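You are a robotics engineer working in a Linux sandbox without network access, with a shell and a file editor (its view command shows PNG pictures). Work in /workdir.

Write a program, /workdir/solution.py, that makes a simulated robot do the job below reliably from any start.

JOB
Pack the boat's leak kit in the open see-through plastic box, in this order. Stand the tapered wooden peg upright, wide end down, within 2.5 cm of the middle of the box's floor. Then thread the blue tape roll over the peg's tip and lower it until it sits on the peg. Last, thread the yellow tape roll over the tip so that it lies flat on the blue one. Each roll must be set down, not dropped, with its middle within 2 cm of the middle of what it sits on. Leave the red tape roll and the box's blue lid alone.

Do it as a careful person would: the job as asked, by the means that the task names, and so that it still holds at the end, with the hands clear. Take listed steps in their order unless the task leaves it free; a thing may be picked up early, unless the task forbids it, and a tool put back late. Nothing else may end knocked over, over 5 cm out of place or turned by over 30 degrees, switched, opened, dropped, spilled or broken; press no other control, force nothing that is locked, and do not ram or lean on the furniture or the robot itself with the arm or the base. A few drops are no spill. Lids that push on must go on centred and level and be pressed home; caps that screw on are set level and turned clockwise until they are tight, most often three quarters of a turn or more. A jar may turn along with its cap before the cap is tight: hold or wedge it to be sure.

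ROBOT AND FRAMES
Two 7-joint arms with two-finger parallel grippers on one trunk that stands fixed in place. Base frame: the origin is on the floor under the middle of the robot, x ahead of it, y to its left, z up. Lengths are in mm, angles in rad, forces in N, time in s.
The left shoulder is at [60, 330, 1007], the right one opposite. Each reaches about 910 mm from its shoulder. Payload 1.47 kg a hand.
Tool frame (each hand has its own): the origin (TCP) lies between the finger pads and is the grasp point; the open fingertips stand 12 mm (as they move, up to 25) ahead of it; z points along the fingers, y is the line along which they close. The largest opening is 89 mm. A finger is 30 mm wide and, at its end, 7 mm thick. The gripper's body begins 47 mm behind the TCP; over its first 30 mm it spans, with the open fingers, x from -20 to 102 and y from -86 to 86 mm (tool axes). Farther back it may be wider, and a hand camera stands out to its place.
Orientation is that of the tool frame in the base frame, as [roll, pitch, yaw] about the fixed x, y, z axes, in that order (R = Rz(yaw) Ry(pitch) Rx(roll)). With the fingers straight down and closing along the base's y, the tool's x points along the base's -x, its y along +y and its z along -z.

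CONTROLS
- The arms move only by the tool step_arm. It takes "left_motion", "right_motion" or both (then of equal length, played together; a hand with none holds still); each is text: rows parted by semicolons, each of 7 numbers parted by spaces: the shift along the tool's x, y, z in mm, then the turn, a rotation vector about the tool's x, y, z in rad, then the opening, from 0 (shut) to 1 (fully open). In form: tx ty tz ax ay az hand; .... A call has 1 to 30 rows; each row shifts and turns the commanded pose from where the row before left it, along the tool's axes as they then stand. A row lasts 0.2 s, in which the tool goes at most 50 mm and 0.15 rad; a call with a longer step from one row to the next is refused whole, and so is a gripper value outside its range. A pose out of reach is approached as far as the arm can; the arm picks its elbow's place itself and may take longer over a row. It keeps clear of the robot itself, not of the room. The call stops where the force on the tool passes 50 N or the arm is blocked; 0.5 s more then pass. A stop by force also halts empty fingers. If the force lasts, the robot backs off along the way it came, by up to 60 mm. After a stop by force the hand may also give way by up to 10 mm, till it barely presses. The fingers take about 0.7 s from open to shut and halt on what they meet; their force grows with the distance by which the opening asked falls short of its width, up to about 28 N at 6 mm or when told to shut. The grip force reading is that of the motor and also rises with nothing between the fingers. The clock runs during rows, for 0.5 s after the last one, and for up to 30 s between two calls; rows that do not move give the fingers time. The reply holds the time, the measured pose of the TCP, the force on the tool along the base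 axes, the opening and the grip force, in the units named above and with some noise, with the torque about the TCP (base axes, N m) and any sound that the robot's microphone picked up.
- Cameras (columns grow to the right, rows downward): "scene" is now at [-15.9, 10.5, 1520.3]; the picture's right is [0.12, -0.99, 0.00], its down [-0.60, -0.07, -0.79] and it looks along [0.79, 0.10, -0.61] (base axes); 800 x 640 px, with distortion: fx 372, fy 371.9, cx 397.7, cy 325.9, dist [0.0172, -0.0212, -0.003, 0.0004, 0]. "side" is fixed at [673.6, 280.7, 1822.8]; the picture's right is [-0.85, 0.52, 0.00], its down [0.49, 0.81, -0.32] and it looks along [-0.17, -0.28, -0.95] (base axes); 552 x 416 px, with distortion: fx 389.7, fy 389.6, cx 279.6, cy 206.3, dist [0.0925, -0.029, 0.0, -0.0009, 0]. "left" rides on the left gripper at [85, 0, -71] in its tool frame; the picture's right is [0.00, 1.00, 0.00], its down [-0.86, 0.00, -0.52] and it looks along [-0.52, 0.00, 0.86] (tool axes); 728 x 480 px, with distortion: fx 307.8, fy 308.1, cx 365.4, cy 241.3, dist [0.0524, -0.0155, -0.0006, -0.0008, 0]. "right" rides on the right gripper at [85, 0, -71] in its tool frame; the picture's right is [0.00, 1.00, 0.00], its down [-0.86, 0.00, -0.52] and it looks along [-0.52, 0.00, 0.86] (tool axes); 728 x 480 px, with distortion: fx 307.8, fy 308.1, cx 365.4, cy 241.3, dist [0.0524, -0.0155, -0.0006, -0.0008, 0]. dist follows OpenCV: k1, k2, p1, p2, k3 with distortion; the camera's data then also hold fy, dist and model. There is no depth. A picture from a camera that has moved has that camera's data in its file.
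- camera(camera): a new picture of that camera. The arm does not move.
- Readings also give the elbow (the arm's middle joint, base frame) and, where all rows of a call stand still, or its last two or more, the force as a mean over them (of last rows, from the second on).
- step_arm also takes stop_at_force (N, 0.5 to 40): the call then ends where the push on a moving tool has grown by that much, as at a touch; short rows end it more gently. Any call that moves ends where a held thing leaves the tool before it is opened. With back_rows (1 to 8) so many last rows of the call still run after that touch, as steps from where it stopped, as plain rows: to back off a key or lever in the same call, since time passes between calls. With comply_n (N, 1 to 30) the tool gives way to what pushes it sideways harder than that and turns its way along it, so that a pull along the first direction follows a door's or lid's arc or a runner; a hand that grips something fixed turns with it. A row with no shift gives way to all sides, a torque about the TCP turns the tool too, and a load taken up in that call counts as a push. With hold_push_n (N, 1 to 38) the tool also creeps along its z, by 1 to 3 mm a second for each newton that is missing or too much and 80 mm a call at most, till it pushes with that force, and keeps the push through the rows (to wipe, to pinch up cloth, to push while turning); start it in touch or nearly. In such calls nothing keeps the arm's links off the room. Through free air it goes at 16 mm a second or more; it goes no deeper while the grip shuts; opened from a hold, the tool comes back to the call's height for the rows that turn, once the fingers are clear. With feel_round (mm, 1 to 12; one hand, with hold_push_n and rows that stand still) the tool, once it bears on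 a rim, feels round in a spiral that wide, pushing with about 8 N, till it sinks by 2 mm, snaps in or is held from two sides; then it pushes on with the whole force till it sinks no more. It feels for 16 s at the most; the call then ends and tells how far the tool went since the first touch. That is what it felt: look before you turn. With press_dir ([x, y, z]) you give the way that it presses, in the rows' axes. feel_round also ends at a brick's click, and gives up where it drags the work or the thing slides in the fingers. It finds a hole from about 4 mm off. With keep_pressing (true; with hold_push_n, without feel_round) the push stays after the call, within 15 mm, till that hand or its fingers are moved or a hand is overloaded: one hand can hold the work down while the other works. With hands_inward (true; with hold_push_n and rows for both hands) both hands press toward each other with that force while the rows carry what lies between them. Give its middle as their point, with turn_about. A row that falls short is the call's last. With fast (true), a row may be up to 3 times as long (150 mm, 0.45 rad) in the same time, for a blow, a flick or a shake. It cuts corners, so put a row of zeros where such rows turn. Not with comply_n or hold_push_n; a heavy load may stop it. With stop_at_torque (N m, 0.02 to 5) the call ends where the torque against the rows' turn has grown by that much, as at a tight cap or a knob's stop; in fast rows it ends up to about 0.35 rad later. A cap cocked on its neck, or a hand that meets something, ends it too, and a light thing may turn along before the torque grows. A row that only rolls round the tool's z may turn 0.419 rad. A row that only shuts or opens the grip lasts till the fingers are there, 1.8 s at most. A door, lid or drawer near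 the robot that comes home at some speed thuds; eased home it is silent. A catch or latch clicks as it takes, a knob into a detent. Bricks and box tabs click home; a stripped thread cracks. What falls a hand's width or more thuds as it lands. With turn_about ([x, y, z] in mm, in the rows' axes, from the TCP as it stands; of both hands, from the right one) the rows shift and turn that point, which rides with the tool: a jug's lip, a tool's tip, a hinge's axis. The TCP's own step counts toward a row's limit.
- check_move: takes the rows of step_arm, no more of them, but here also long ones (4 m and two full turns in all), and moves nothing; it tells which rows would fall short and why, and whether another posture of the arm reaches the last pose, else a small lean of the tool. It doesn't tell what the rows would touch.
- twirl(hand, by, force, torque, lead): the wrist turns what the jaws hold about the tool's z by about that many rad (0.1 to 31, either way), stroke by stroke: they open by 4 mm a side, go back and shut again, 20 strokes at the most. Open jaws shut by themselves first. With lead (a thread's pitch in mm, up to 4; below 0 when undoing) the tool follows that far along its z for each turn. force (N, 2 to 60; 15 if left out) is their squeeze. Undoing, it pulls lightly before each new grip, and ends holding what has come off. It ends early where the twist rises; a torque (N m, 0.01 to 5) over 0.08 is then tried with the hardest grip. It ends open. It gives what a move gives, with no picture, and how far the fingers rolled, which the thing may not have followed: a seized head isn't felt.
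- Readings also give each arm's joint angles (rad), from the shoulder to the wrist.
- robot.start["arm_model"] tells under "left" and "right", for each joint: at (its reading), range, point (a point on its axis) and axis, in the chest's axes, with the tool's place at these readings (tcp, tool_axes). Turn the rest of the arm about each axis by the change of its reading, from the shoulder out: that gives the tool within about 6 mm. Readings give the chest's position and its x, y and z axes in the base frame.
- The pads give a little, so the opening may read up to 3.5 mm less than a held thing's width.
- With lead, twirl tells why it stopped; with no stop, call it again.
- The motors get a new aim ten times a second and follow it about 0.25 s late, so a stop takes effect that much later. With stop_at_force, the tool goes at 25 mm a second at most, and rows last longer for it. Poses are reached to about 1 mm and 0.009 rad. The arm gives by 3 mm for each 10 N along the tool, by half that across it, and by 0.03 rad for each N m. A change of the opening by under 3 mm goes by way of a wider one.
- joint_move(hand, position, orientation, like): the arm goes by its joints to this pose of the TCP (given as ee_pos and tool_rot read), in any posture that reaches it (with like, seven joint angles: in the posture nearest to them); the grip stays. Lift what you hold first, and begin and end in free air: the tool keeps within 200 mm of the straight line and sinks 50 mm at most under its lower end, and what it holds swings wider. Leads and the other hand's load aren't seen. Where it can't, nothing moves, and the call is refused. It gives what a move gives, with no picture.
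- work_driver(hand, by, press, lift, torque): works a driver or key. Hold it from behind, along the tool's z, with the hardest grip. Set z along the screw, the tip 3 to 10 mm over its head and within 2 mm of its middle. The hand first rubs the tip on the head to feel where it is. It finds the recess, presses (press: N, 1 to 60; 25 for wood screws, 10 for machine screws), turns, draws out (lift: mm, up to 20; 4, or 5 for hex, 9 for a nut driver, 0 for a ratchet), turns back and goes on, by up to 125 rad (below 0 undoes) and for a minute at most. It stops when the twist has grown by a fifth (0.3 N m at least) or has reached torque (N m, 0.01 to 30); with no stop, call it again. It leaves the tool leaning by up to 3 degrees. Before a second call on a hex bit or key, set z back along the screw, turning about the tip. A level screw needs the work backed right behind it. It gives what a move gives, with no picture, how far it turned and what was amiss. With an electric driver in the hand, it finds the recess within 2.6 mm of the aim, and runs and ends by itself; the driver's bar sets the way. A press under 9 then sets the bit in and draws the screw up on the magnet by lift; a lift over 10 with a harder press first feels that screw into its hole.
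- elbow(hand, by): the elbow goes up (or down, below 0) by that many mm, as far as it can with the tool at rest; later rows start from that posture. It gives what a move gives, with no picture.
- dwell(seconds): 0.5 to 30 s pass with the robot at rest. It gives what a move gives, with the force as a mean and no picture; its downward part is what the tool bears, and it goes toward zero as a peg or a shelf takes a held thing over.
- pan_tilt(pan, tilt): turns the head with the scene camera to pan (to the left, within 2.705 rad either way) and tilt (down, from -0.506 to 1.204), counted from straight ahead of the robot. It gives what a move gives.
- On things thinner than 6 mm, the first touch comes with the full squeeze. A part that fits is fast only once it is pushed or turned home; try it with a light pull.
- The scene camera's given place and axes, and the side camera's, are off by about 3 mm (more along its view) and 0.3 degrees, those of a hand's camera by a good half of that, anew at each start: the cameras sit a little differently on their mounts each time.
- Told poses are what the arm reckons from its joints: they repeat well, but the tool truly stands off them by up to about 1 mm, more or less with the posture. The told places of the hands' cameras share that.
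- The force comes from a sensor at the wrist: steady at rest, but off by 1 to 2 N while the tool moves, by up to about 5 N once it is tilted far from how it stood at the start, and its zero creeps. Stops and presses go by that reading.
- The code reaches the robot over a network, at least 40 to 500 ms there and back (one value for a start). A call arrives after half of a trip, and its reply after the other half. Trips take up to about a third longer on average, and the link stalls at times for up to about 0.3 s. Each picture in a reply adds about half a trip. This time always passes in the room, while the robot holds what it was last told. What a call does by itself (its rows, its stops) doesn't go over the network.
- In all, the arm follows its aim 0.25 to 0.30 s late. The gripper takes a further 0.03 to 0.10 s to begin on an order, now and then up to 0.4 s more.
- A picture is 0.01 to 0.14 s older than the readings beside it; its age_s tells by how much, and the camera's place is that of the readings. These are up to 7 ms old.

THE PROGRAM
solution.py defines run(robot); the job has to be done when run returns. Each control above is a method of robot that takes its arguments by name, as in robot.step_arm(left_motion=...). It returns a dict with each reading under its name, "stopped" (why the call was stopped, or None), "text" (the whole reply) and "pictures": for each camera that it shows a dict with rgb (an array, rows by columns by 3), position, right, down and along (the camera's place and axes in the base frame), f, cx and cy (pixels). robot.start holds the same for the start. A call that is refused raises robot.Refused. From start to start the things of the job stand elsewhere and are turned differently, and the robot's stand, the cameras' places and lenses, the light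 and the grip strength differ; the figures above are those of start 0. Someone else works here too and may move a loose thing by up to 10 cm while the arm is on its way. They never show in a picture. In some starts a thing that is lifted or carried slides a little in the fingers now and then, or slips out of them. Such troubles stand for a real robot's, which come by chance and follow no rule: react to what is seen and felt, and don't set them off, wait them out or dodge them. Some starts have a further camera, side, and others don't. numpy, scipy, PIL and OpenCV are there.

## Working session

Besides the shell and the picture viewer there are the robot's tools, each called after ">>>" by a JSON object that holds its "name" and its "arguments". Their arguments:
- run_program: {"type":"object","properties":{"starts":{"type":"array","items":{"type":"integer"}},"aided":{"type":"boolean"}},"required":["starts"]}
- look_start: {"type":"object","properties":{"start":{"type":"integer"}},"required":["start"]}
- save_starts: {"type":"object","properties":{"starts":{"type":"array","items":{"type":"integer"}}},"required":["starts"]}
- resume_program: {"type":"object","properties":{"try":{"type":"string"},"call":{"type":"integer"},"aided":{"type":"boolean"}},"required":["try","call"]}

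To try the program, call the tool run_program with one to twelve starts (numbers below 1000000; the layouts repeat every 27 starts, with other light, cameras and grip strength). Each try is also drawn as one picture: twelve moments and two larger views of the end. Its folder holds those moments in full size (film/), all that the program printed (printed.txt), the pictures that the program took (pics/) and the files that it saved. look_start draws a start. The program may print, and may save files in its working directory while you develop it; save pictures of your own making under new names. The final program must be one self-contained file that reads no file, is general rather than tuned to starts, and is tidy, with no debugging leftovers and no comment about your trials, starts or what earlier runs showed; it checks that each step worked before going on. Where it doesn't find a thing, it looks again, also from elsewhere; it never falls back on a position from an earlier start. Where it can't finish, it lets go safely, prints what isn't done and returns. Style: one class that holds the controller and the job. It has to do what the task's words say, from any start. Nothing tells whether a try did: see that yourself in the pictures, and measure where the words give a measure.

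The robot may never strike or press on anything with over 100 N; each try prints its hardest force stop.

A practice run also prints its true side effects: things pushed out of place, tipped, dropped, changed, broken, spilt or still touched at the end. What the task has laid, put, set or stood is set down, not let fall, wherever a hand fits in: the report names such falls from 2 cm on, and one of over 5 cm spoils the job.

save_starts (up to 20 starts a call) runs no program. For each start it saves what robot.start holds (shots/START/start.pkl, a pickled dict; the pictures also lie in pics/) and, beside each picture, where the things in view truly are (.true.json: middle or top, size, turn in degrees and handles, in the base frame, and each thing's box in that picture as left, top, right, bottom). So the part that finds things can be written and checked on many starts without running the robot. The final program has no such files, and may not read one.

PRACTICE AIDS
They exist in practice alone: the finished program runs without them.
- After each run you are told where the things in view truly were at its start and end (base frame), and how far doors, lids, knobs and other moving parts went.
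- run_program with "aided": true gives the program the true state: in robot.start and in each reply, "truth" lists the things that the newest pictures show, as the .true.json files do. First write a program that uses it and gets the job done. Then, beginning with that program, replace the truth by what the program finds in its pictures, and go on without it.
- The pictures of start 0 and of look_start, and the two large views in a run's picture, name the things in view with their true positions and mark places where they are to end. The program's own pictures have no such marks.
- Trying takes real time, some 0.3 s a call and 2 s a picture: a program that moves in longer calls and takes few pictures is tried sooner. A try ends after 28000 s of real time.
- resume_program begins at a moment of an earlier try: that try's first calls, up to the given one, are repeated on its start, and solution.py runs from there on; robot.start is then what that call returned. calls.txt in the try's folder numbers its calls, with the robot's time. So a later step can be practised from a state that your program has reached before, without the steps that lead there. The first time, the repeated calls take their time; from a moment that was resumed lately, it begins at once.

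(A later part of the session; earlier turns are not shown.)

View /workdir/viz/side0.png

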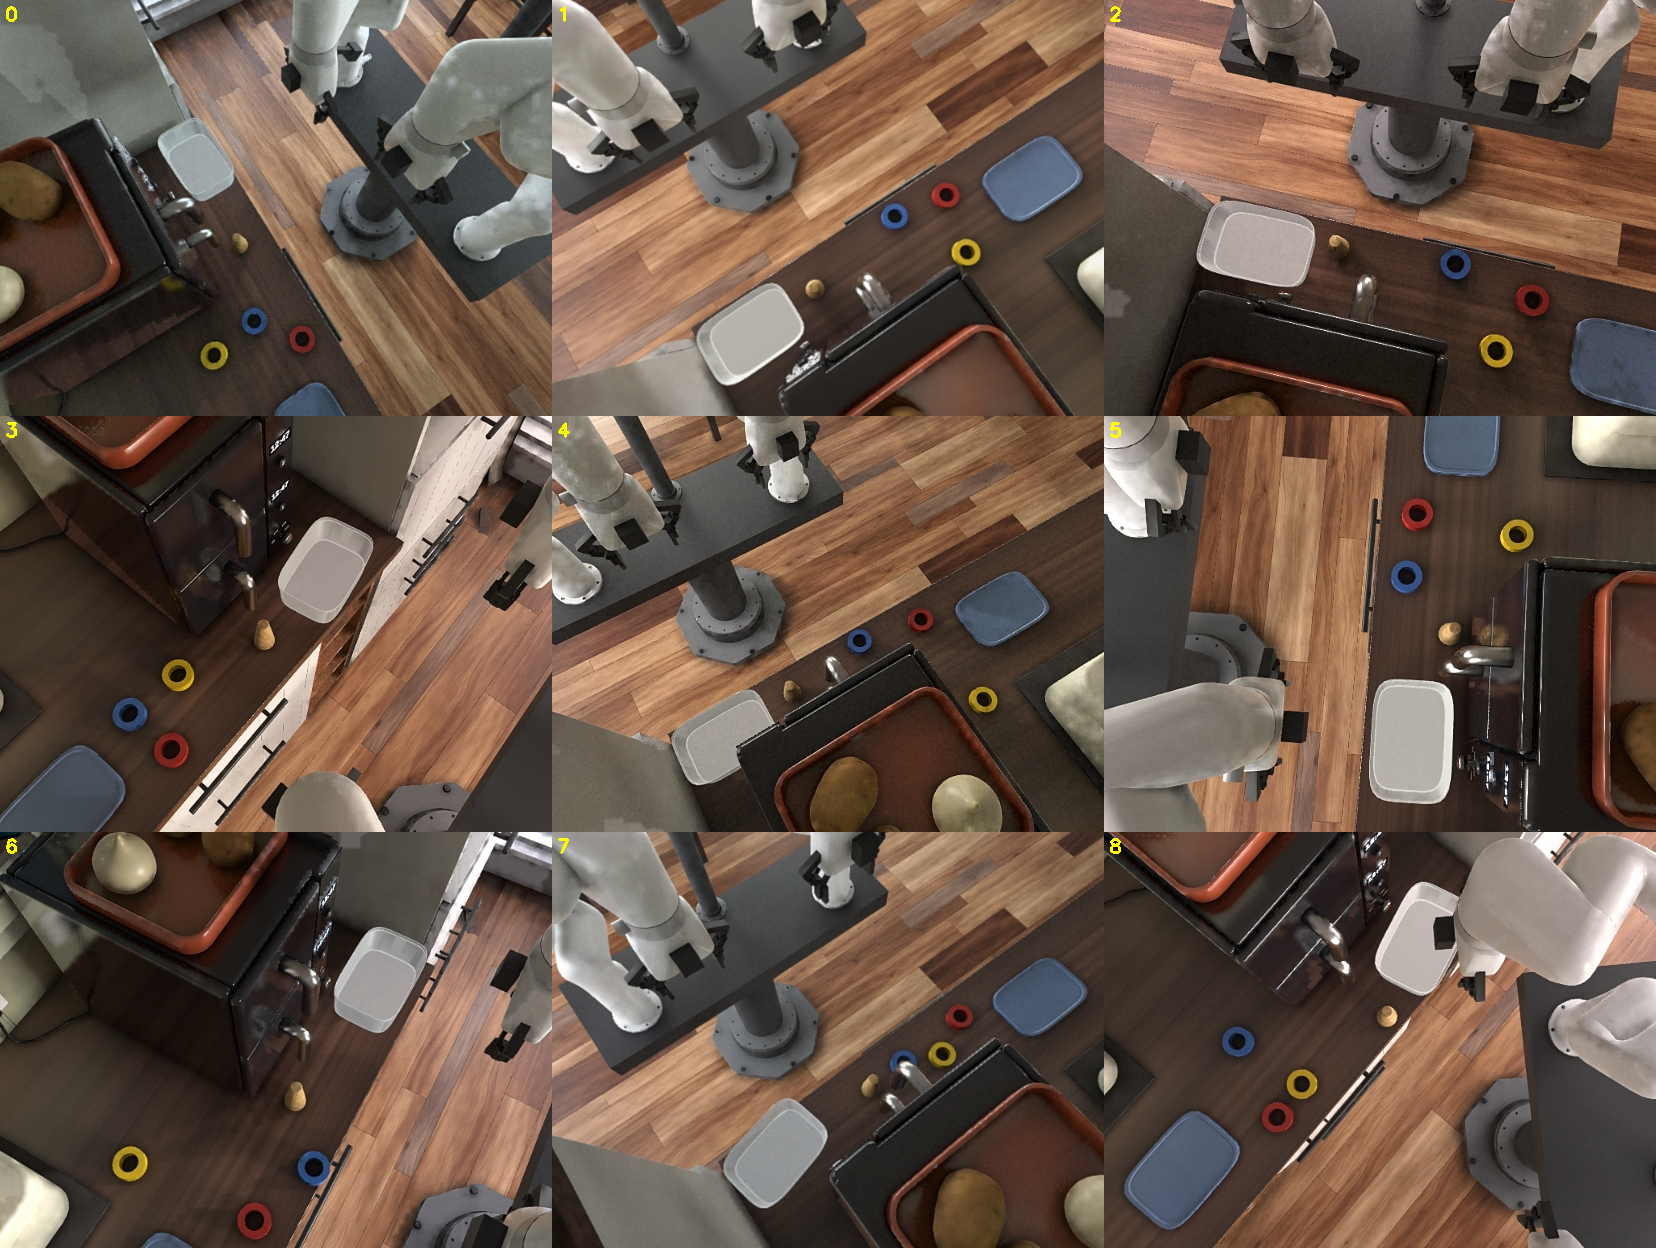

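View /workdir/viz/side1.png

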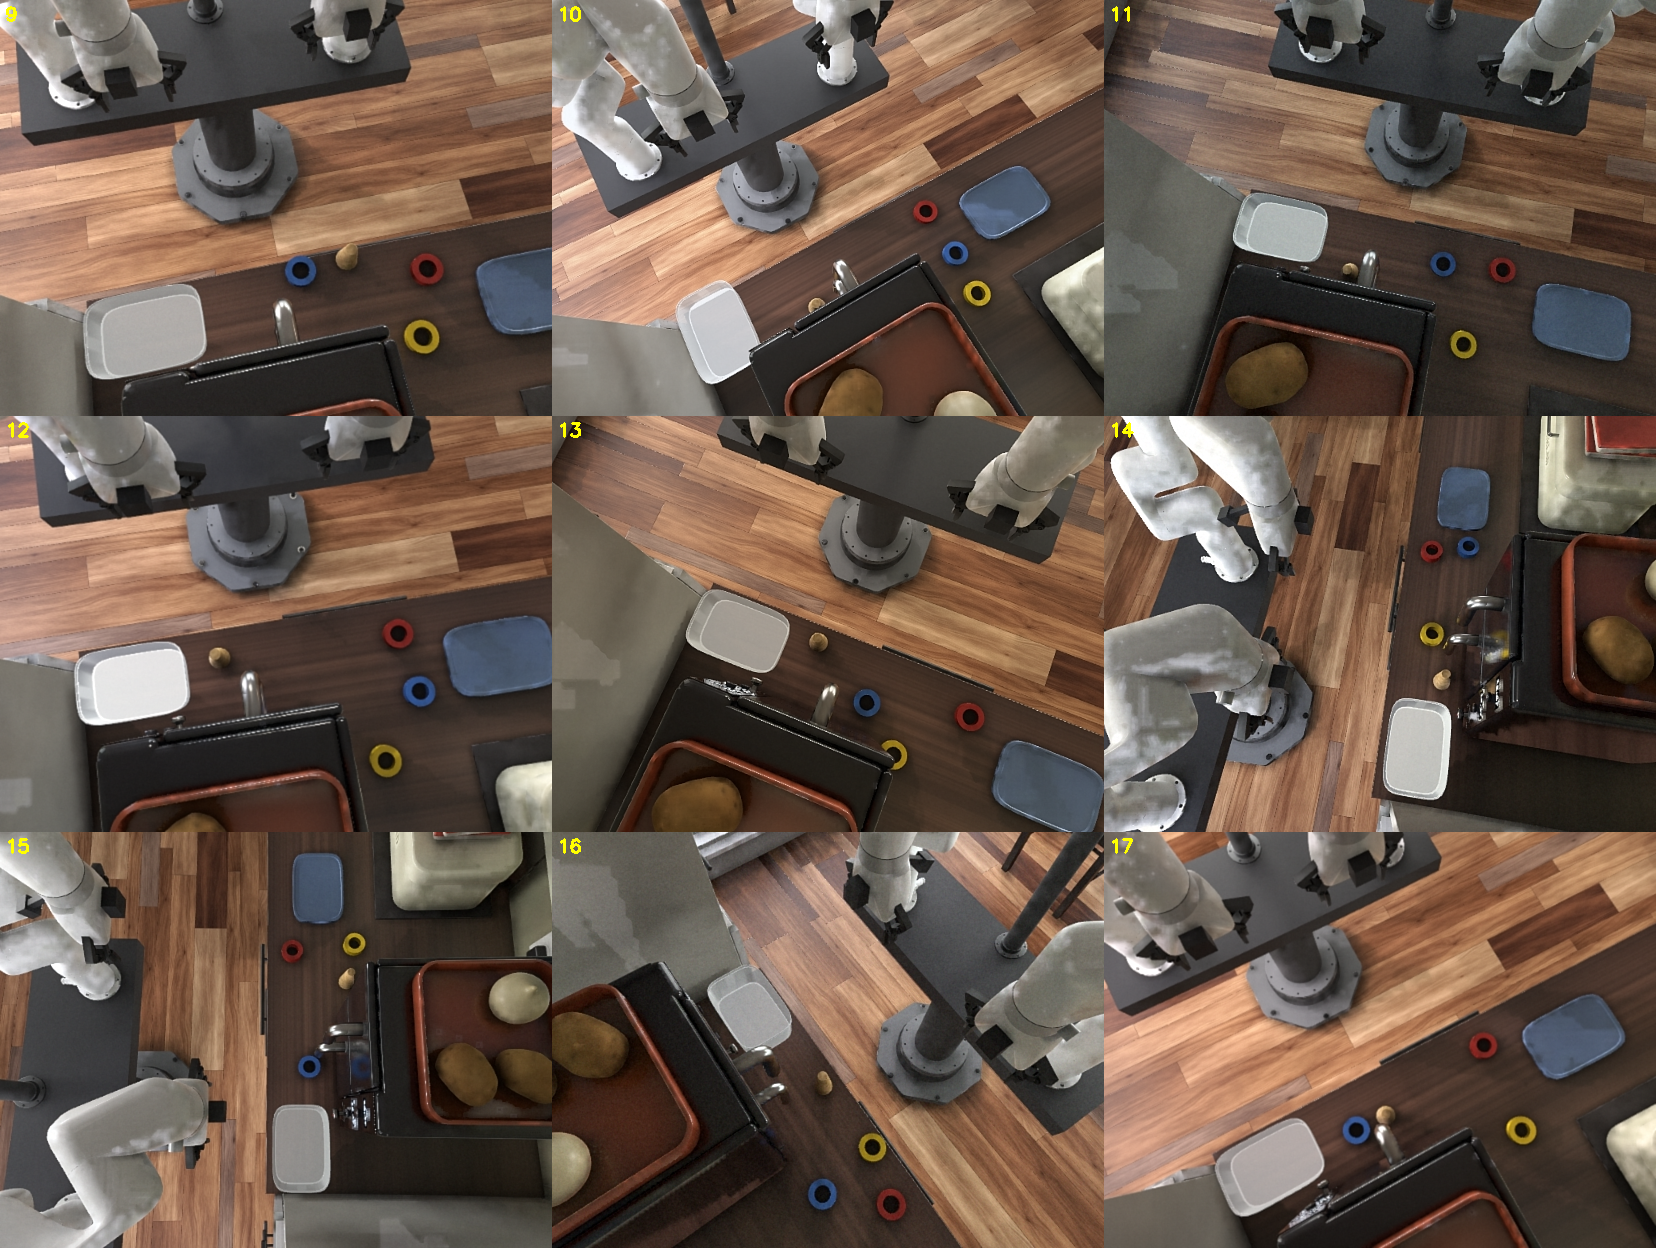

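View /workdir/viz/side2.png

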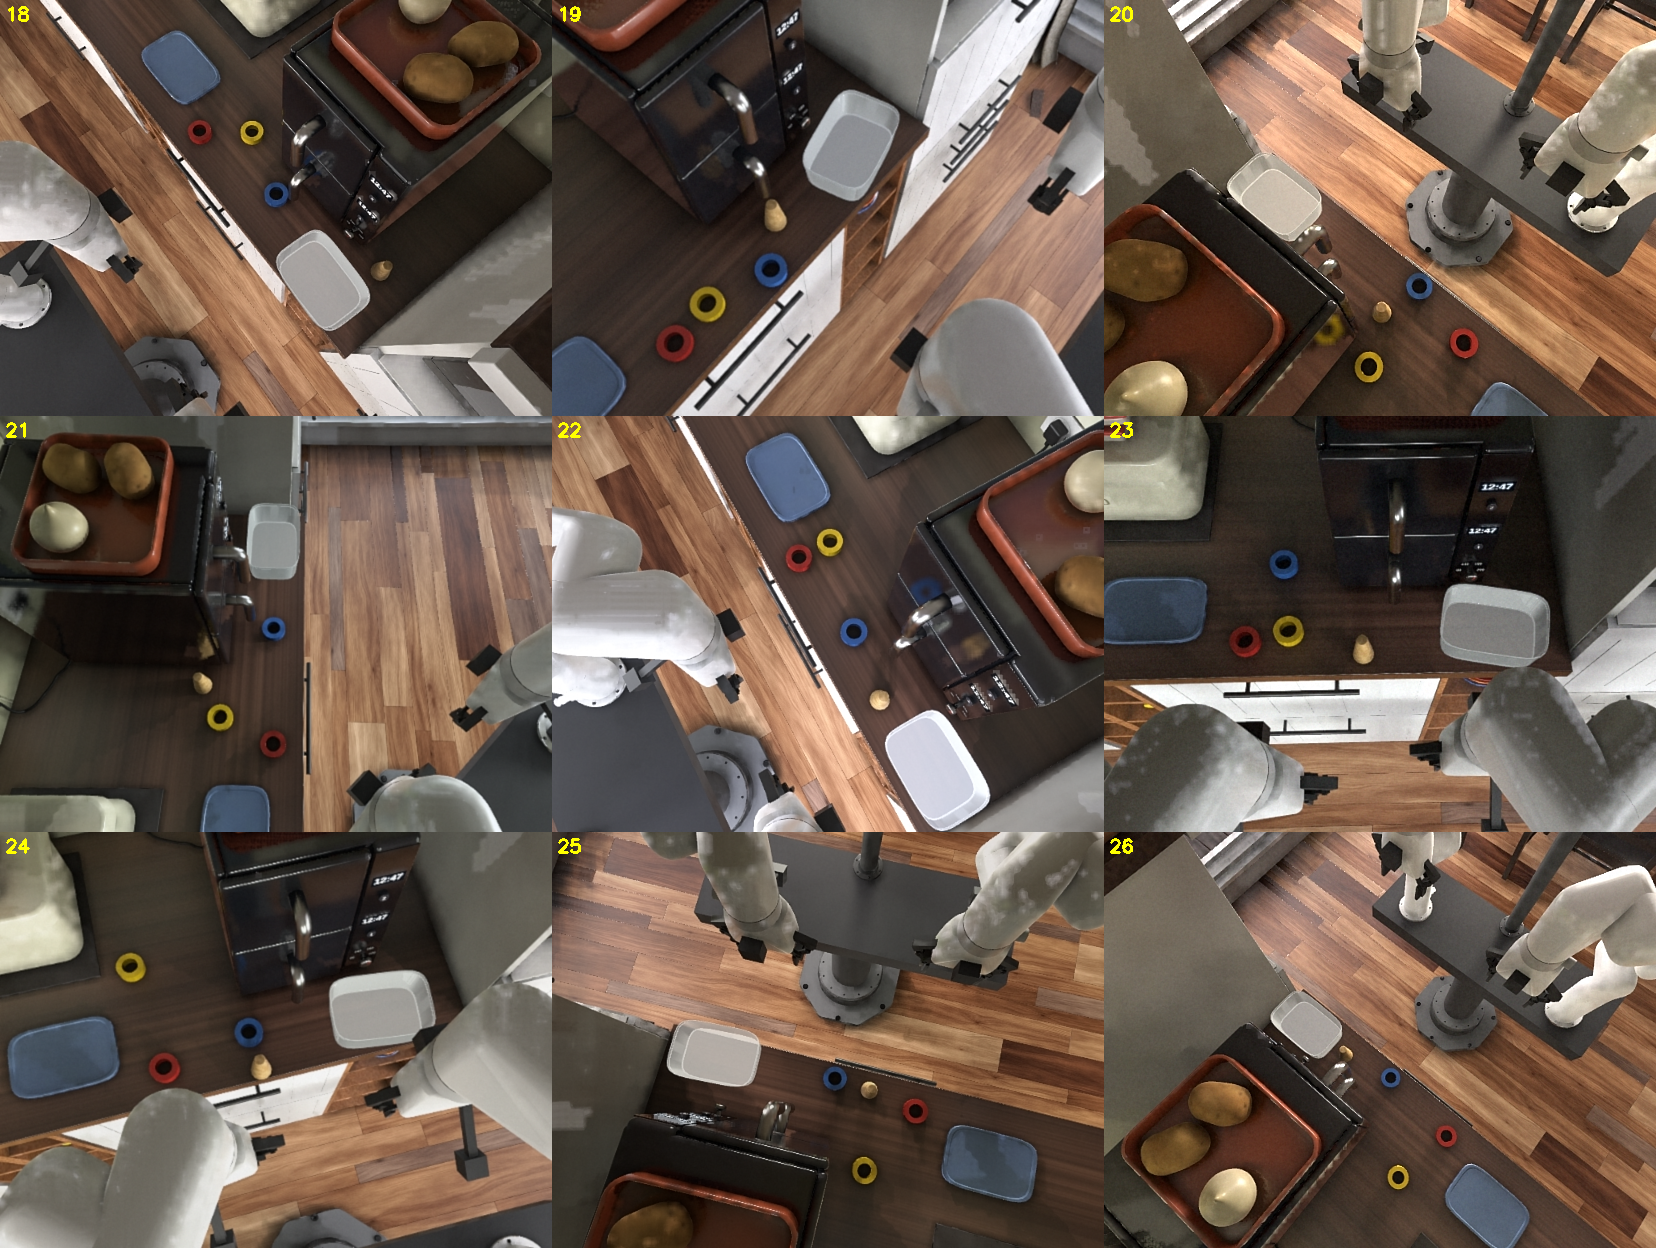

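View /workdir/viz/scene2.png

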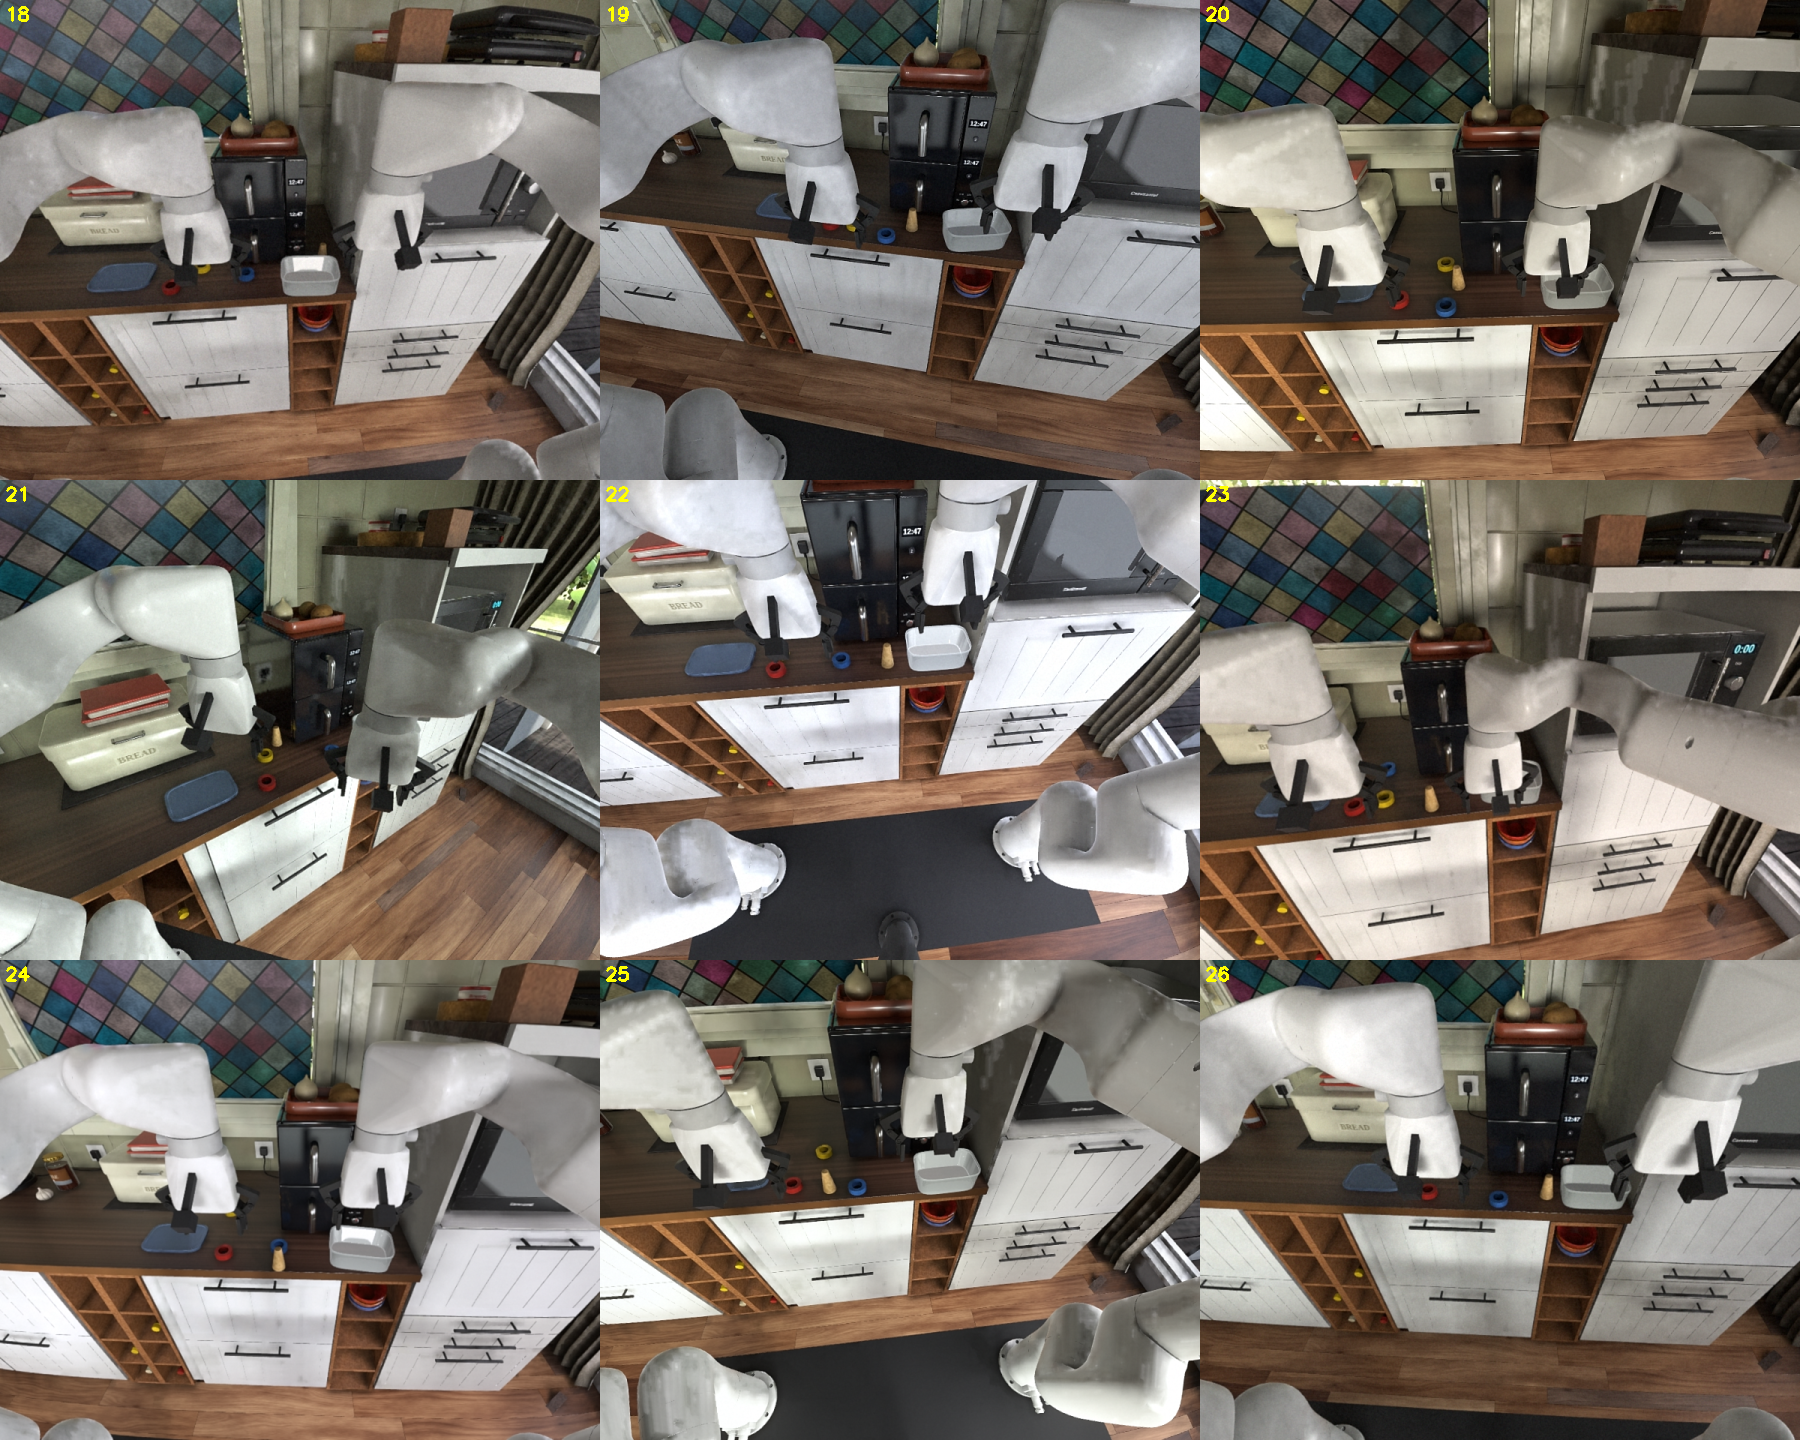

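```bash
cd /workdir; cat > kin.py <<'E'
import numpy as np, pickle, time
from scipy.spatial.transform import Rotation as Rot
def rot(v): return Rot.from_rotvec(v).as_matrix()
def rvec(R): return Rot.from_matrix(R).as_rotvec()
def tool_rot(heading,tilt):
    return rot([0,0,heading])@rot([0,-tilt,0])@np.diag([1.,-1,-1])
class Arm:
    def __init__(s,start,hand):
        m=start['arm_model'][hand]; c=np.array(start['chest position'])
        s.at=np.array(m['at']); s.rng=np.array(m['range']); s.pt=np.array(m['point'])+c
        s.ax=np.array(m['axis']); s.ax/=np.linalg.norm(s.ax,axis=1)[:,None]
        s.tcp=np.array(m['tcp'])+c; s.R=np.array(m['tool_axes']).T
    def fk(s,q):
        R=np.eye(3);t=np.zeros(3);P=[];A=[];F=[]
        for i in range(7):
            P.append(R@s.pt[i]+t);A.append(R@s.ax[i])
            r=rot(s.ax[i]*(q[i]-s.at[i]))
            t=t+R@(s.pt[i]-r@s.pt[i]);R=R@r;F.append((R,t))
        return R@s.tcp+t,R@s.R,np.array(P),np.array(A),F
    def ik(s,q,p,R,n=30):
        q=np.array(q,float)
        for _ in range(n):
            p0,R0,P,A,_f=s.fk(q)
            e=np.r_[(p-p0)/1000,rvec(R@R0.T)*.3]
            if np.linalg.norm(e)<1e-4:break
            J=np.r_[np.cross(A,p0-P).T/1000,A.T*.3]
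            dq=J.T@np.linalg.solve(J@J.T+1e-4*np.eye(6),e)
            q=np.clip(q+dq*min(1,.3/abs(dq).max()),s.rng[:,0],s.rng[:,1])
        return q,np.linalg.norm(e)
E
python3 -c "
from kin import *
np.set_printoptions(precision=2,suppress=True)
d=pickle.load(open('shots/0/start.pkl','rb'))
for h in ('left','right'):
    a=Arm(d,h); p,R,P,A,F=a.fk(np.zeros(7)); print(p,R,P,A,sep='\n')
for s in range(40):
    d=pickle.load(open(f'shots/{s}/start.pkl','rb')); print(s,d['left_joint angles'],d['right_joint angles'],d['left_tool_rot'][2],d['right_tool_rot'][2],d['head pan, tilt'],[(p['rgb'].shape[:2],p['f']) for c,p in d['pictures'].items() if c in('scene','left')])
"
cat > exp_base.py <<'E'
class X:
    def __init__(s,robot):
        s.r=robot; s.last=robot.start; s.log=[('start',robot.start)]
    def note(s,name,rep):
        s.log.append((name,rep))
        if 'left_ee_pos' in rep: s.last=rep
        return rep
    def pose(s,h): return np.array(s.last[h+'_ee_pos']),Rot.from_euler('xyz',s.last[h+'_tool_rot']).as_matrix()
    def rows(s,h,p,R,op,step=40,turn=.14,n=None):
        p0,R0=s.pose(h); w=rvec(R0.T@R); p=np.array(p,float)
        n=n or int(max(1,np.ceil(np.linalg.norm(p-p0)/step),np.ceil(np.linalg.norm(w)/turn)))
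        return ';'.join(' '.join(f'{v:.5f}' for v in [*((R0@rot(w*i/n)).T@(p-p0)/n),*(w/n),op]) for i in range(n))
    def go(s,h,p,R,op=1,step=40,turn=.14,**kw):
        rep=s.note('go',s.r.step_arm(**{h+'_motion':s.rows(h,p,R,op,step,turn)},**kw))
        rep['goal']=(h,np.array(p,float),R)
        pp,RR=s.pose(h)
        print(h,'t',rep['t'],'err',np.round(pp-p,1),np.round(rvec(RR@R.T),3),rep['stopped'],rep[h+'_joint angles'],rep[h+'_ft_force'],rep[h+'_opening'],rep[h+'_grip_force'],list(rep['pictures']))
        return rep
    def cam(s,c): return s.note('cam',s.r.camera(camera=c))
    def save(s): pickle.dump(s.log,open('log.pkl','wb'))
def run(robot):
    x=X(robot)
    try: main(x,robot)
    finally: x.save()
D=np.pi/180
E
cat > e1.py <<'E'
def main(x,robot):
    x.go('left',[330,330,1200],tool_rot(-100*D,0))
    x.go('left',[380,400,1200],tool_rot(-20*D,0))
    print(x.last['text'])
    x.go('right',[330,-250,1150],tool_rot(100*D,0))
    x.go('right',[330,-400,1150],tool_rot(10*D,0))
    print(x.cam('scene')['text'])
    x.go('left',[480,330,1150],tool_rot(-10*D,60*D)); x.cam('left')
    x.go('right',[450,-250,1150],tool_rot(15*D,60*D)); x.cam('right'); x.cam('scene')
    x.go('right',[520,-50,1100],tool_rot(15*D,60*D)); x.cam('right')
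    x.go('right',[560,-170,1060],tool_rot(10*D,45*D)); x.cam('right'); x.cam('scene'); x.cam('side')
    print(robot.check_move(right_motion='0 0 400 0 0 0 1'))
    x.go('left',[520,150,1050],tool_rot(-60*D,80*D)); x.cam('left')
    x.go('right',[420,-150,1100],tool_rot(10*D,0)); x.go('left',[420,130,1100],tool_rot(-90*D,90*D)); x.cam('left'); x.cam('scene');x.cam('side')
    x.go('right',[420,-150,1100],tool_rot(90*D,0)); x.cam('left'); x.cam('scene');x.cam('side')
    x.go('right',[420,-150,1100],tool_rot(0*D,0),op=0.5); x.cam('left'); x.cam('scene');x.cam('right')
    x.go('right',[420,-150,1100],tool_rot(-90*D,0),op=0.5); x.cam('left'); x.cam('scene')
    x.go('right',[420,-150,1100],tool_rot(-90*D,0),op=0.); x.cam('left'); x.cam('right')
    x.go('right',[420,-150,1100],tool_rot(-90*D,0),op=1); x.cam('left')
    x.go('right',[330,-400,1150],tool_rot(10*D,0))
    x.go('left',[520,200,1000],tool_rot(-20*D,90*D)); x.cam('left')
    x.go('left',[640,330,1030],tool_rot(-70*D,80*D)); x.cam('left')
    x.go('left',[700,330,1100],tool_rot(0*D,50*D)); x.cam('left')
    x.go('left',[690,220,1000],tool_rot(-10*D,45*D)); x.cam('left')
E
cat kin.py exp_base.py e1.py > solution.py
```

```text
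[ -40.87  330.04 1889.39]
[[-1. -0.  0.]
 [ 0. -1. -0.]
 [ 0. -0.  1.]]
[[  60.    330.1  1007.  ]
 [  60.    330.1  1007.  ]
 [  59.99  330.09 1300.02]
 [ 112.48  330.12 1300.03]
 [  35.02  330.11 1642.61]
 [  35.02  330.11 1642.61]
 [ -40.93  330.05 1739.59]]
[[ 0.  0. -1.]
 [ 0.  1.  0.]
 [-0.  0. -1.]
 [ 0.  1.  0.]
 [ 0. -0. -1.]
 [ 0.  1.  0.]
 [-0.  0. -1.]]
[ -41.02 -329.94 1889.23]
[[-1.  0. -0.]
 [-0. -1. -0.]
 [-0. -0.  1.]]
[[  60.   -329.9  1007.  ]
 [  60.   -329.9  1007.  ]
 [  59.97 -329.91 1300.03]
 [ 112.44 -329.94 1299.97]
 [  34.94 -329.85 1642.51]
 [  34.94 -329.85 1642.51]
 [ -41.03 -329.92 1739.43]]
[[ 0.  0.  1.]
 [-0.  1.  0.]
 [-0.  0.  1.]
 [ 0.  1. -0.]
 [-0.  0.  1.]
 [-0.  1. -0.]
 [-0. -0.  1.]]
0 [1.173, -0.396, -0.452, 1.688, -0.173, 1.81, -2.429] [0.775, -0.243, -0.112, 1.822, -0.028, 1.56, -2.475] -3.14 3.141 [0.122, 0.653] [((640, 800), 372.0), ((480, 728), 307.8)]
1 [1.093, -0.333, -0.396, 1.653, -0.129, 1.796, -2.454] [0.974, -0.272, -0.297, 1.677, -0.08, 1.724, -2.466] 3.141 3.141 [-0.195, 0.799] [((640, 800), 386.5), ((480, 728), 307.8)]
2 [1.138, -0.36, -0.428, 1.658, -0.15, 1.812, -2.443] [1.042, -0.36, -0.358, 1.792, -0.124, 1.686, -2.45] -3.142 3.141 [0.042, 0.935] [((640, 800), 364.7), ((480, 728), 307.8)]
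3 [1.241, -0.719, -0.648, 2.025, -0.414, 1.712, -2.48] [1.068, -0.269, -0.384, 1.524, -0.105, 1.866, -2.475] 3.141 -3.141 [0.216, 0.89] [((640, 800), 379.3), ((480, 728), 307.8)]
4 [1.035, -0.597, -0.374, 1.96, -0.211, 1.74, -2.456] [0.719, -0.187, -0.063, 1.613, -0.012, 1.716, -2.489] -3.14 -3.14 [0.199, 0.511] [((640, 800), 351.9), ((480, 728), 307.8)]
5 [1.393, -0.667, -0.534, 1.826, -0.339, 1.894, -2.292] [0.469, 0.03, 0.112, 1.494, -0.003, 1.62, -2.559] -3.141 3.142 [-0.12, 0.77] [((640, 800), 405.4), ((480, 728), 307.8)]
6 [1.358, -0.707, -0.483, 1.775, -0.337, 1.99, -2.307] [0.588, -0.138, 0.073, 1.564, 0.01, 1.716, -2.478] 3.14 3.142 [0.22, 0.639] [((640, 800), 351.7), ((480, 728), 307.8)]
7 [0.796, -0.199, -0.159, 1.503, -0.033, 1.834, -2.51] [1.168, -0.522, -0.445, 1.854, -0.222, 1.763, -2.409] 3.142 -3.141 [0.054, 0.92] [((640, 800), 411.4), ((480, 728), 307.8)]
8 [0.801, -0.07, 0.108, 1.436, 0.007, 1.775, -2.232] [-1.007, -0.602, 0.445, 2.009, 0.248, 1.686, 2.536] 3.14 -3.14 [-0.759, 0.651] [((640, 800), 392.4), ((480, 728), 307.8)]
9 [1.14, -0.656, -0.443, 2.07, -0.267, 1.676, -2.391] [1.065, -0.353, -0.37, 1.862, -0.126, 1.609, -2.433] 3.14 -3.142 [-0.065, 0.63] [((640, 800), 371.5), ((480, 728), 307.8)]
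10 [0.871, -0.389, -0.265, 1.614, -0.105, 1.902, -2.552] [0.86, -0.202, -0.209, 1.504, -0.044, 1.833, -2.499] 3.14 -3.141 [0.127, 0.845] [((640, 800), 364.8), ((480, 728), 307.8)]
11 [1.162, -0.417, -0.442, 1.724, -0.18, 1.792, -2.426] [1.239, -0.386, -0.492, 1.613, -0.187, 1.868, -2.419] -3.14 -3.141 [0.099, 0.668] [((640, 800), 418.5), ((480, 728), 307.8)]
12 [1.063, -0.48, -0.382, 1.843, -0.176, 1.747, -2.454] [1.047, -0.283, -0.358, 1.646, -0.099, 1.761, -2.457] 3.141 -3.141 [-0.028, 0.787] [((640, 800), 407.3), ((480, 728), 307.8)]
13 [1.154, -0.695, -0.452, 2.096, -0.284, 1.684, -2.379] [0.913, -0.288, -0.25, 1.738, -0.072, 1.682, -2.477] -3.142 -3.141 [0.187, 0.846] [((640, 800), 361.9), ((480, 728), 307.8)]
14 [1.033, -0.499, -0.368, 1.932, -0.175, 1.679, -2.454] [0.827, -0.239, -0.168, 1.717, -0.04, 1.663, -2.477] 3.142 3.138 [-0.072, 0.492] [((640, 800), 368.6), ((480, 728), 307.8)]
15 [1.192, -0.723, -0.408, 1.808, -0.291, 1.997, -2.388] [0.234, 0.099, 0.393, 1.306, -0.04, 1.744, -2.524] -3.141 3.141 [-0.016, 0.49] [((640, 800), 385.4), ((480, 728), 307.8)]
16 [1.449, -0.675, -0.728, 1.85, -0.442, 1.808, -2.412] [0.599, -0.166, 0.07, 1.689, 0.01, 1.616, -2.473] 3.141 -3.141 [0.23, 0.785] [((640, 800), 365.9), ((480, 728), 307.8)]
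17 [0.696, -0.201, -0.077, 1.524, -0.016, 1.82, -2.524] [0.984, -0.25, -0.312, 1.56, -0.079, 1.819, -2.48] 3.141 3.142 [0.019, 0.6] [((640, 800), 359.2), ((480, 728), 307.8)]
18 [1.037, -0.307, -0.351, 1.688, -0.105, 1.744, -2.459] [1.232, -0.464, -0.478, 1.677, -0.218, 1.874, -2.41] 3.141 -3.141 [-0.089, 0.616] [((640, 800), 347.2), ((480, 728), 307.8)]
19 [0.981, -0.51, -0.337, 1.873, -0.164, 1.752, -2.487] [0.864, -0.22, -0.213, 1.55, -0.047, 1.806, -2.498] -3.141 -3.141 [0.169, 0.745] [((640, 800), 393.3), ((480, 728), 307.8)]
20 [1.037, -0.56, -0.372, 1.899, -0.197, 1.766, -2.461] [0.916, -0.288, -0.248, 1.796, -0.07, 1.627, -2.466] 3.142 3.14 [-0.04, 0.623] [((640, 800), 398.1), ((480, 728), 307.8)]
21 [1.014, -0.545, -0.351, 1.751, -0.19, 1.904, -2.494] [0.75, -0.248, 0.075, 1.717, 0.019, 1.67, -2.316] -3.142 -3.141 [0.216, 0.595] [((640, 800), 351.1), ((480, 728), 307.8)]
22 [1.044, -0.361, -0.358, 1.827, -0.126, 1.655, -2.445] [1.087, -0.318, -0.389, 1.653, -0.12, 1.782, -2.454] -3.14 -3.14 [-0.106, 0.983] [((640, 800), 350.4), ((480, 728), 307.8)]
23 [1.19, -0.522, -0.457, 1.82, -0.225, 1.791, -2.403] [0.63, -0.182, 0.042, 1.775, 0.007, 1.548, -2.47] 3.141 3.142 [-0.15, 0.525] [((640, 800), 379.1), ((480, 728), 307.8)]
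24 [1.264, -0.41, -0.504, 1.653, -0.202, 1.848, -2.403] [0.81, -0.199, -0.166, 1.522, -0.033, 1.815, -2.503] 3.142 -3.14 [0.026, 0.614] [((640, 800), 355.2), ((480, 728), 307.8)]
25 [1.15, -0.672, -0.436, 2.002, -0.271, 1.758, -2.393] [0.824, -0.236, -0.169, 1.665, -0.04, 1.709, -2.487] 3.141 -3.141 [-0.117, 0.867] [((640, 800), 353.1), ((480, 728), 307.8)]
26 [1.075, -0.323, -0.379, 1.707, -0.119, 1.735, -2.447] [1.22, -0.517, -0.463, 1.67, -0.237, 1.932, -2.414] 3.141 3.14 [0.045, 0.744] [((640, 800), 407.9), ((480, 728), 307.8)]
27 [1.306, -0.548, -0.532, 1.906, -0.271, 1.716, -2.342] [0.7, -0.176, -0.058, 1.532, -0.009, 1.784, -2.501] 3.142 3.142 [0.11, 0.841] [((640, 800), 377.4), ((480, 728), 307.8)]
28 [0.965, -0.518, -0.33, 1.962, -0.162, 1.674, -2.48] [1.15, -0.412, -0.436, 1.794, -0.173, 1.723, -2.421] -3.14 3.141 [0.106, 0.49] [((640, 800), 353.6), ((480, 728), 307.8)]
29 [0.876, -0.422, -0.269, 1.669, -0.113, 1.88, -2.546] [0.915, -0.279, -0.244, 1.78, -0.066, 1.632, -2.466] -3.141 3.14 [0.049, 0.834] [((640, 800), 348.3), ((480, 728), 307.8)]
30 [1.161, -0.604, -0.452, 2.002, -0.251, 1.693, -2.391] [0.977, -0.361, -0.311, 1.911, -0.108, 1.578, -2.456] 3.141 -3.142 [-0.098, 0.838] [((640, 800), 402.4), ((480, 728), 307.8)]
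31 [1.428, -0.621, -0.707, 1.73, -0.408, 1.885, -2.454] [0.578, -0.136, 0.056, 1.461, 0.007, 1.817, -2.505] 3.141 -3.141 [0.086, 0.677] [((640, 800), 424.2), ((480, 728), 307.8)]
32 [1.176, -0.606, -0.466, 2.042, -0.26, 1.649, -2.379] [1.042, -0.36, -0.356, 1.847, -0.124, 1.632, -2.442] 3.141 3.14 [-0.01, 0.798] [((640, 800), 381.4), ((480, 728), 307.8)]
33 [1.253, -0.752, -0.492, 2.077, -0.335, 1.744, -2.323] [0.565, -0.134, 0.07, 1.466, 0.01, 1.81, -2.505] -3.141 3.141 [0.093, 0.585] [((640, 800), 416.5), ((480, 728), 307.8)]
34 [0.932, -0.405, -0.288, 1.925, -0.112, 1.606, -2.478] [1.166, -0.482, -0.447, 1.873, -0.202, 1.707, -2.407] 3.141 -3.14 [-0.26, 0.857] [((640, 800), 416.6), ((480, 728), 307.8)]
35 [0.873, -0.049, 0.082, 1.541, 0.003, 1.651, -2.187] [-0.979, -0.621, 0.379, 1.756, 0.236, 1.963, 2.567] -3.14 3.142 [-0.391, 0.88] [((640, 800), 416.7), ((480, 728), 307.8)]
36 [0.867, -0.572, -0.454, 2.028, -0.237, 1.635, -2.677] [0.963, -0.288, -0.29, 1.719, -0.082, 1.698, -2.466] -3.141 -3.142 [0.195, 0.717] [((640, 800), 382.0), ((480, 728), 307.8)]
37 [1.065, -0.412, -0.382, 1.895, -0.15, 1.635, -2.436] [-0.511, -0.23, -0.188, 1.756, -0.044, 1.611, 2.443] -3.14 -3.14 [0.112, 0.567] [((640, 800), 349.8), ((480, 728), 307.8)]
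38 [0.784, -0.332, -0.171, 1.749, -0.056, 1.721, -2.529] [1.117, -0.419, -0.417, 1.932, -0.164, 1.593, -2.412] -3.141 3.14 [-0.058, 0.497] [((640, 800), 398.6), ((480, 728), 307.8)]
39 [0.956, -0.346, -0.293, 1.798, -0.099, 1.676, -2.471] [1.155, -0.431, -0.438, 1.792, -0.182, 1.742, -2.421] 3.141 3.141 [-0.04, 0.642] [((640, 800), 350.0), ((480, 728), 307.8)]
```

>>> {"name": "run_program", "arguments": {"starts": [0], "aided": true}}

```text
start 0: the program ran to its end; ended at 76 s after 49 calls; force stops 0; side effects: none; picture: runs/003_start0/film.png
truly, at the start (base frame, mm): softwood bung middle [644.0, 46.0, 947.0], turned 79.0 degrees; blue box top [627.0, -185.0, 914.0], turned 93.0 degrees; insulating tape roll middle [700.0, 214.0, 919.0], turned 77.0 degrees; insulating tape roll middle [807.0, 229.0, 919.0], turned -2.0 degrees; food box middle [627.0, -185.0, 944.0], turned 93.0 degrees; upper basket key middle [736.0, -115.0, 1180.0], slid to -0.0 (shut 0.0, open 3.0); lower basket key middle [736.0, -115.0, 1070.0], slid to -0.0 (shut 0.0, open 3.0); air fryer heat dial middle [724.0, -115.0, 985.0], turned to 140.0 degrees (shut 0.0, open 210.0); insulating tape roll middle [630.0, 300.0, 919.0], turned -90.0 degrees; upper air fryer drawer middle [810.0, 22.0, 1179.0], slid to 0.0 (shut 0.0, open 220.0)
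truly, at the end (base frame, mm): softwood bung middle [644.0, 46.0, 947.0], turned 79.0 degrees; blue box top [627.0, -185.0, 914.0], turned 93.0 degrees; insulating tape roll middle [700.0, 214.0, 919.0], turned 77.0 degrees; insulating tape roll middle [807.0, 229.0, 919.0], turned -2.0 degrees; insulating tape roll middle [630.0, 300.0, 919.0], turned -90.0 degrees; lower air fryer drawer middle [810.0, 22.0, 995.0], slid to 0.0 (shut 0.0, open 220.0); lid middle [700.0, 480.0, 915.0], turned -90.0 degrees; upper air fryer drawer middle [810.0, 22.0, 1179.0], slid to 0.0 (shut 0.0, open 220.0); air fryer heat dial middle [724.0, -115.0, 985.0], turned to 140.0 degrees (shut 0.0, open 210.0); lower basket key middle [736.0, -115.0, 1070.0], slid to -0.0 (shut 0.0, open 3.0); microwave door middle [658.0, -544.0, 1222.0], turned to 0.0 degrees (shut 0.0, open 100.0); upper basket key middle [736.0, -115.0, 1180.0], slid to -0.0 (shut 0.0, open 3.0); air fryer middle [917.0, -10.0, 1102.0], turned -90.0 degrees; dry goods drawer middle [769.0, 223.0, 598.0], slid to 0.0 (shut 0.0, open 450.0); food box middle [627.0, -185.0, 944.0], turned 93.0 degrees; mug cupboard door middle [594.0, -600.0, 874.0], turned to 0.0 degrees (shut 0.0, open 100.0)
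truly, parts that move: upper basket key slides from 0 (shut) to 3 (open) mm: -0 at the start, -0 to -0 on the way, -0 at the end; lower basket key slides from 0 (shut) to 3 (open) mm: -0 at the start, -0 to -0 on the way, -0 at the end; air fryer heat dial turns from 0 (shut) to 210 (open) degrees: 140 at the start, 140 to 140 on the way, 140 at the end; upper air fryer drawer slides from 0 (shut) to 220 (open) mm: 0 at the start, 0 to 0 on the way, 0 at the end; microwave door turns from 0 (shut) to 100 (open) degrees: 0 at the start, 0 to 0 on the way, 0 at the end; mug cupboard door turns from 0 (shut) to 100 (open) degrees: 0 at the start, 0 to 0 on the way, 0 at the end; lower air fryer drawer slides from 0 (shut) to 220 (open) mm: 0 at the start, 0 to 0 on the way, 0 at the end; dry goods drawer slides from 0 (shut) to 450 (open) mm: 0 at the start, 0 to 0 on the way, 0 at the end
ize': [199.0, 136.0, 10.0], 'yaw': -90.0, 'tilt': 0, 'foot_top_z': [910.0, 919.0]}, {'name': 'bowl', 'centre': [670.0, -185.0, 703.0], 'size': [140.0, 140.0, 52.0], 'yaw': -108.0, 'tilt': 0, 'foot_top_z': [677.0, 729.0]}, {'name': 'air fryer', 'centre': [917.0, -10.0, 1102.0], 'size': [280.0, 352.0, 385.0], 'yaw': -90.0, 'tilt': 0, 'foot_top_z': [910.0, 1295.0]}, {'name': 'bowl', 'centre': [670.0, -185.0, 681.0], 'size': [140.0, 140.0, 52.0], 'yaw': -94.0, 'tilt': 0, 'foot_top_z': [656.0, 707.0]}, {'name': 'potato', 'centre': [863.0, -60.0, 1327.0], 'size': [91.0, 65.0, 53.0], 'yaw': -60.0, 'tilt': 0, 'foot_top_z': [1301.0, 1354.0]}], 'pictures': {}}
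left t 30.1 err [-0.2  0.9  1.1] [ 0.002 -0.007  0.002] None [1.6, -1.26, -1.436, 2.651, -0.323, -0.068, -0.977] [1.1, -0.7, 2.1] 88.9 0.1 []
right t 33.1 err [-0.4  0.2  0. ] [-0.005 -0.003 -0.001] None [-0.281, -0.323, 0.618, 1.92, 0.182, 1.487, 0.12] [-0.1, -0.2, -0.2] 88.9 0.1 []
left t 35.7 err [ 0.8 -0.8 -0.5] [ 0.    -0.     0.001] None [1.588, -1.71, -1.346, 2.588, -0.257, 0.581, -1.131] [0.3, -1.1, 2.6] 88.9 0.1 []
right t 40.6 err [-0.5  0.   0.2] [-0.     0.002  0.007] None [-0.047, -0.281, 0.429, 1.92, 0.115, 1.48, -1.222] [-0.2, 0.1, 0.1] 88.9 0.0 []
right t 45.9 err [ 0.2 -0.4  0.5] [-0.     0.005 -0.005] None [-0.298, -0.319, 0.628, 1.911, 0.187, 1.497, 0.295] [-0.3, -0.3, 0.1] 44.5 0.1 []
right t 51.1 err [-0.3 -0.4  0.2] [ 0.002 -0.002 -0.   ] None [-0.628, -0.44, 0.852, 1.913, 0.328, 1.531, 1.731] [-0.4, -0.3, -0.1] 44.5 0.1 []
right t 54.2 err [0.2 0.  0. ] [-0.001 -0.002  0.003] None [-0.63, -0.436, 0.859, 1.909, 0.323, 1.529, 1.735] [-0.4, -0.2, -0.1] 0.0 21.3 []
right t 57.2 err [0.2 0.1 0. ] [-0.002 -0.002 -0.003] None [-0.63, -0.436, 0.859, 1.909, 0.323, 1.529, 1.74] [-0.2, -0.2, 0.1] 88.9 0.0 []
right t 61.5 err [-0.4  0.  -0.3] [0.004 0.001 0.003] None [-0.239, -0.618, -0.01, 2.061, -0.003, 1.7, -0.426] [-0.1, 0.0, 0.0] 88.9 0.0 []
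left t 64.2 err [-0.8 -0.1  0.4] [-0.001 -0.001 -0.004] None [2.093, -1.225, -1.721, 2.82, -0.094, -1.414, -1.189] [0.1, 0.0, 2.1] 88.9 0.0 []
left t 67.2 err [ 0.   0.5 -1. ] [0.001 0.006 0.003] None [1.691, -1.583, -1.459, 1.895, -0.328, 0.826, -1.241] [0.8, -0.5, 2.4] 88.9 0.1 []
left t 71.6 err [-0.9  0.4 -0.4] [ 0.001  0.002 -0.003] None [2.047, -0.089, -2.044, 2.03, -0.25, 0.206, 0.183] [0.1, 0.4, 0.8] 88.9 0.0 []
left t 74.8 err [1.2 0.9 1. ] [ 0.003 -0.008  0.006] None [2.517, -0.258, -2.375, 2.058, -0.761, 0.138, 0.595] [0.1, 0.3, 1.1] 88.9 0.0 []
```

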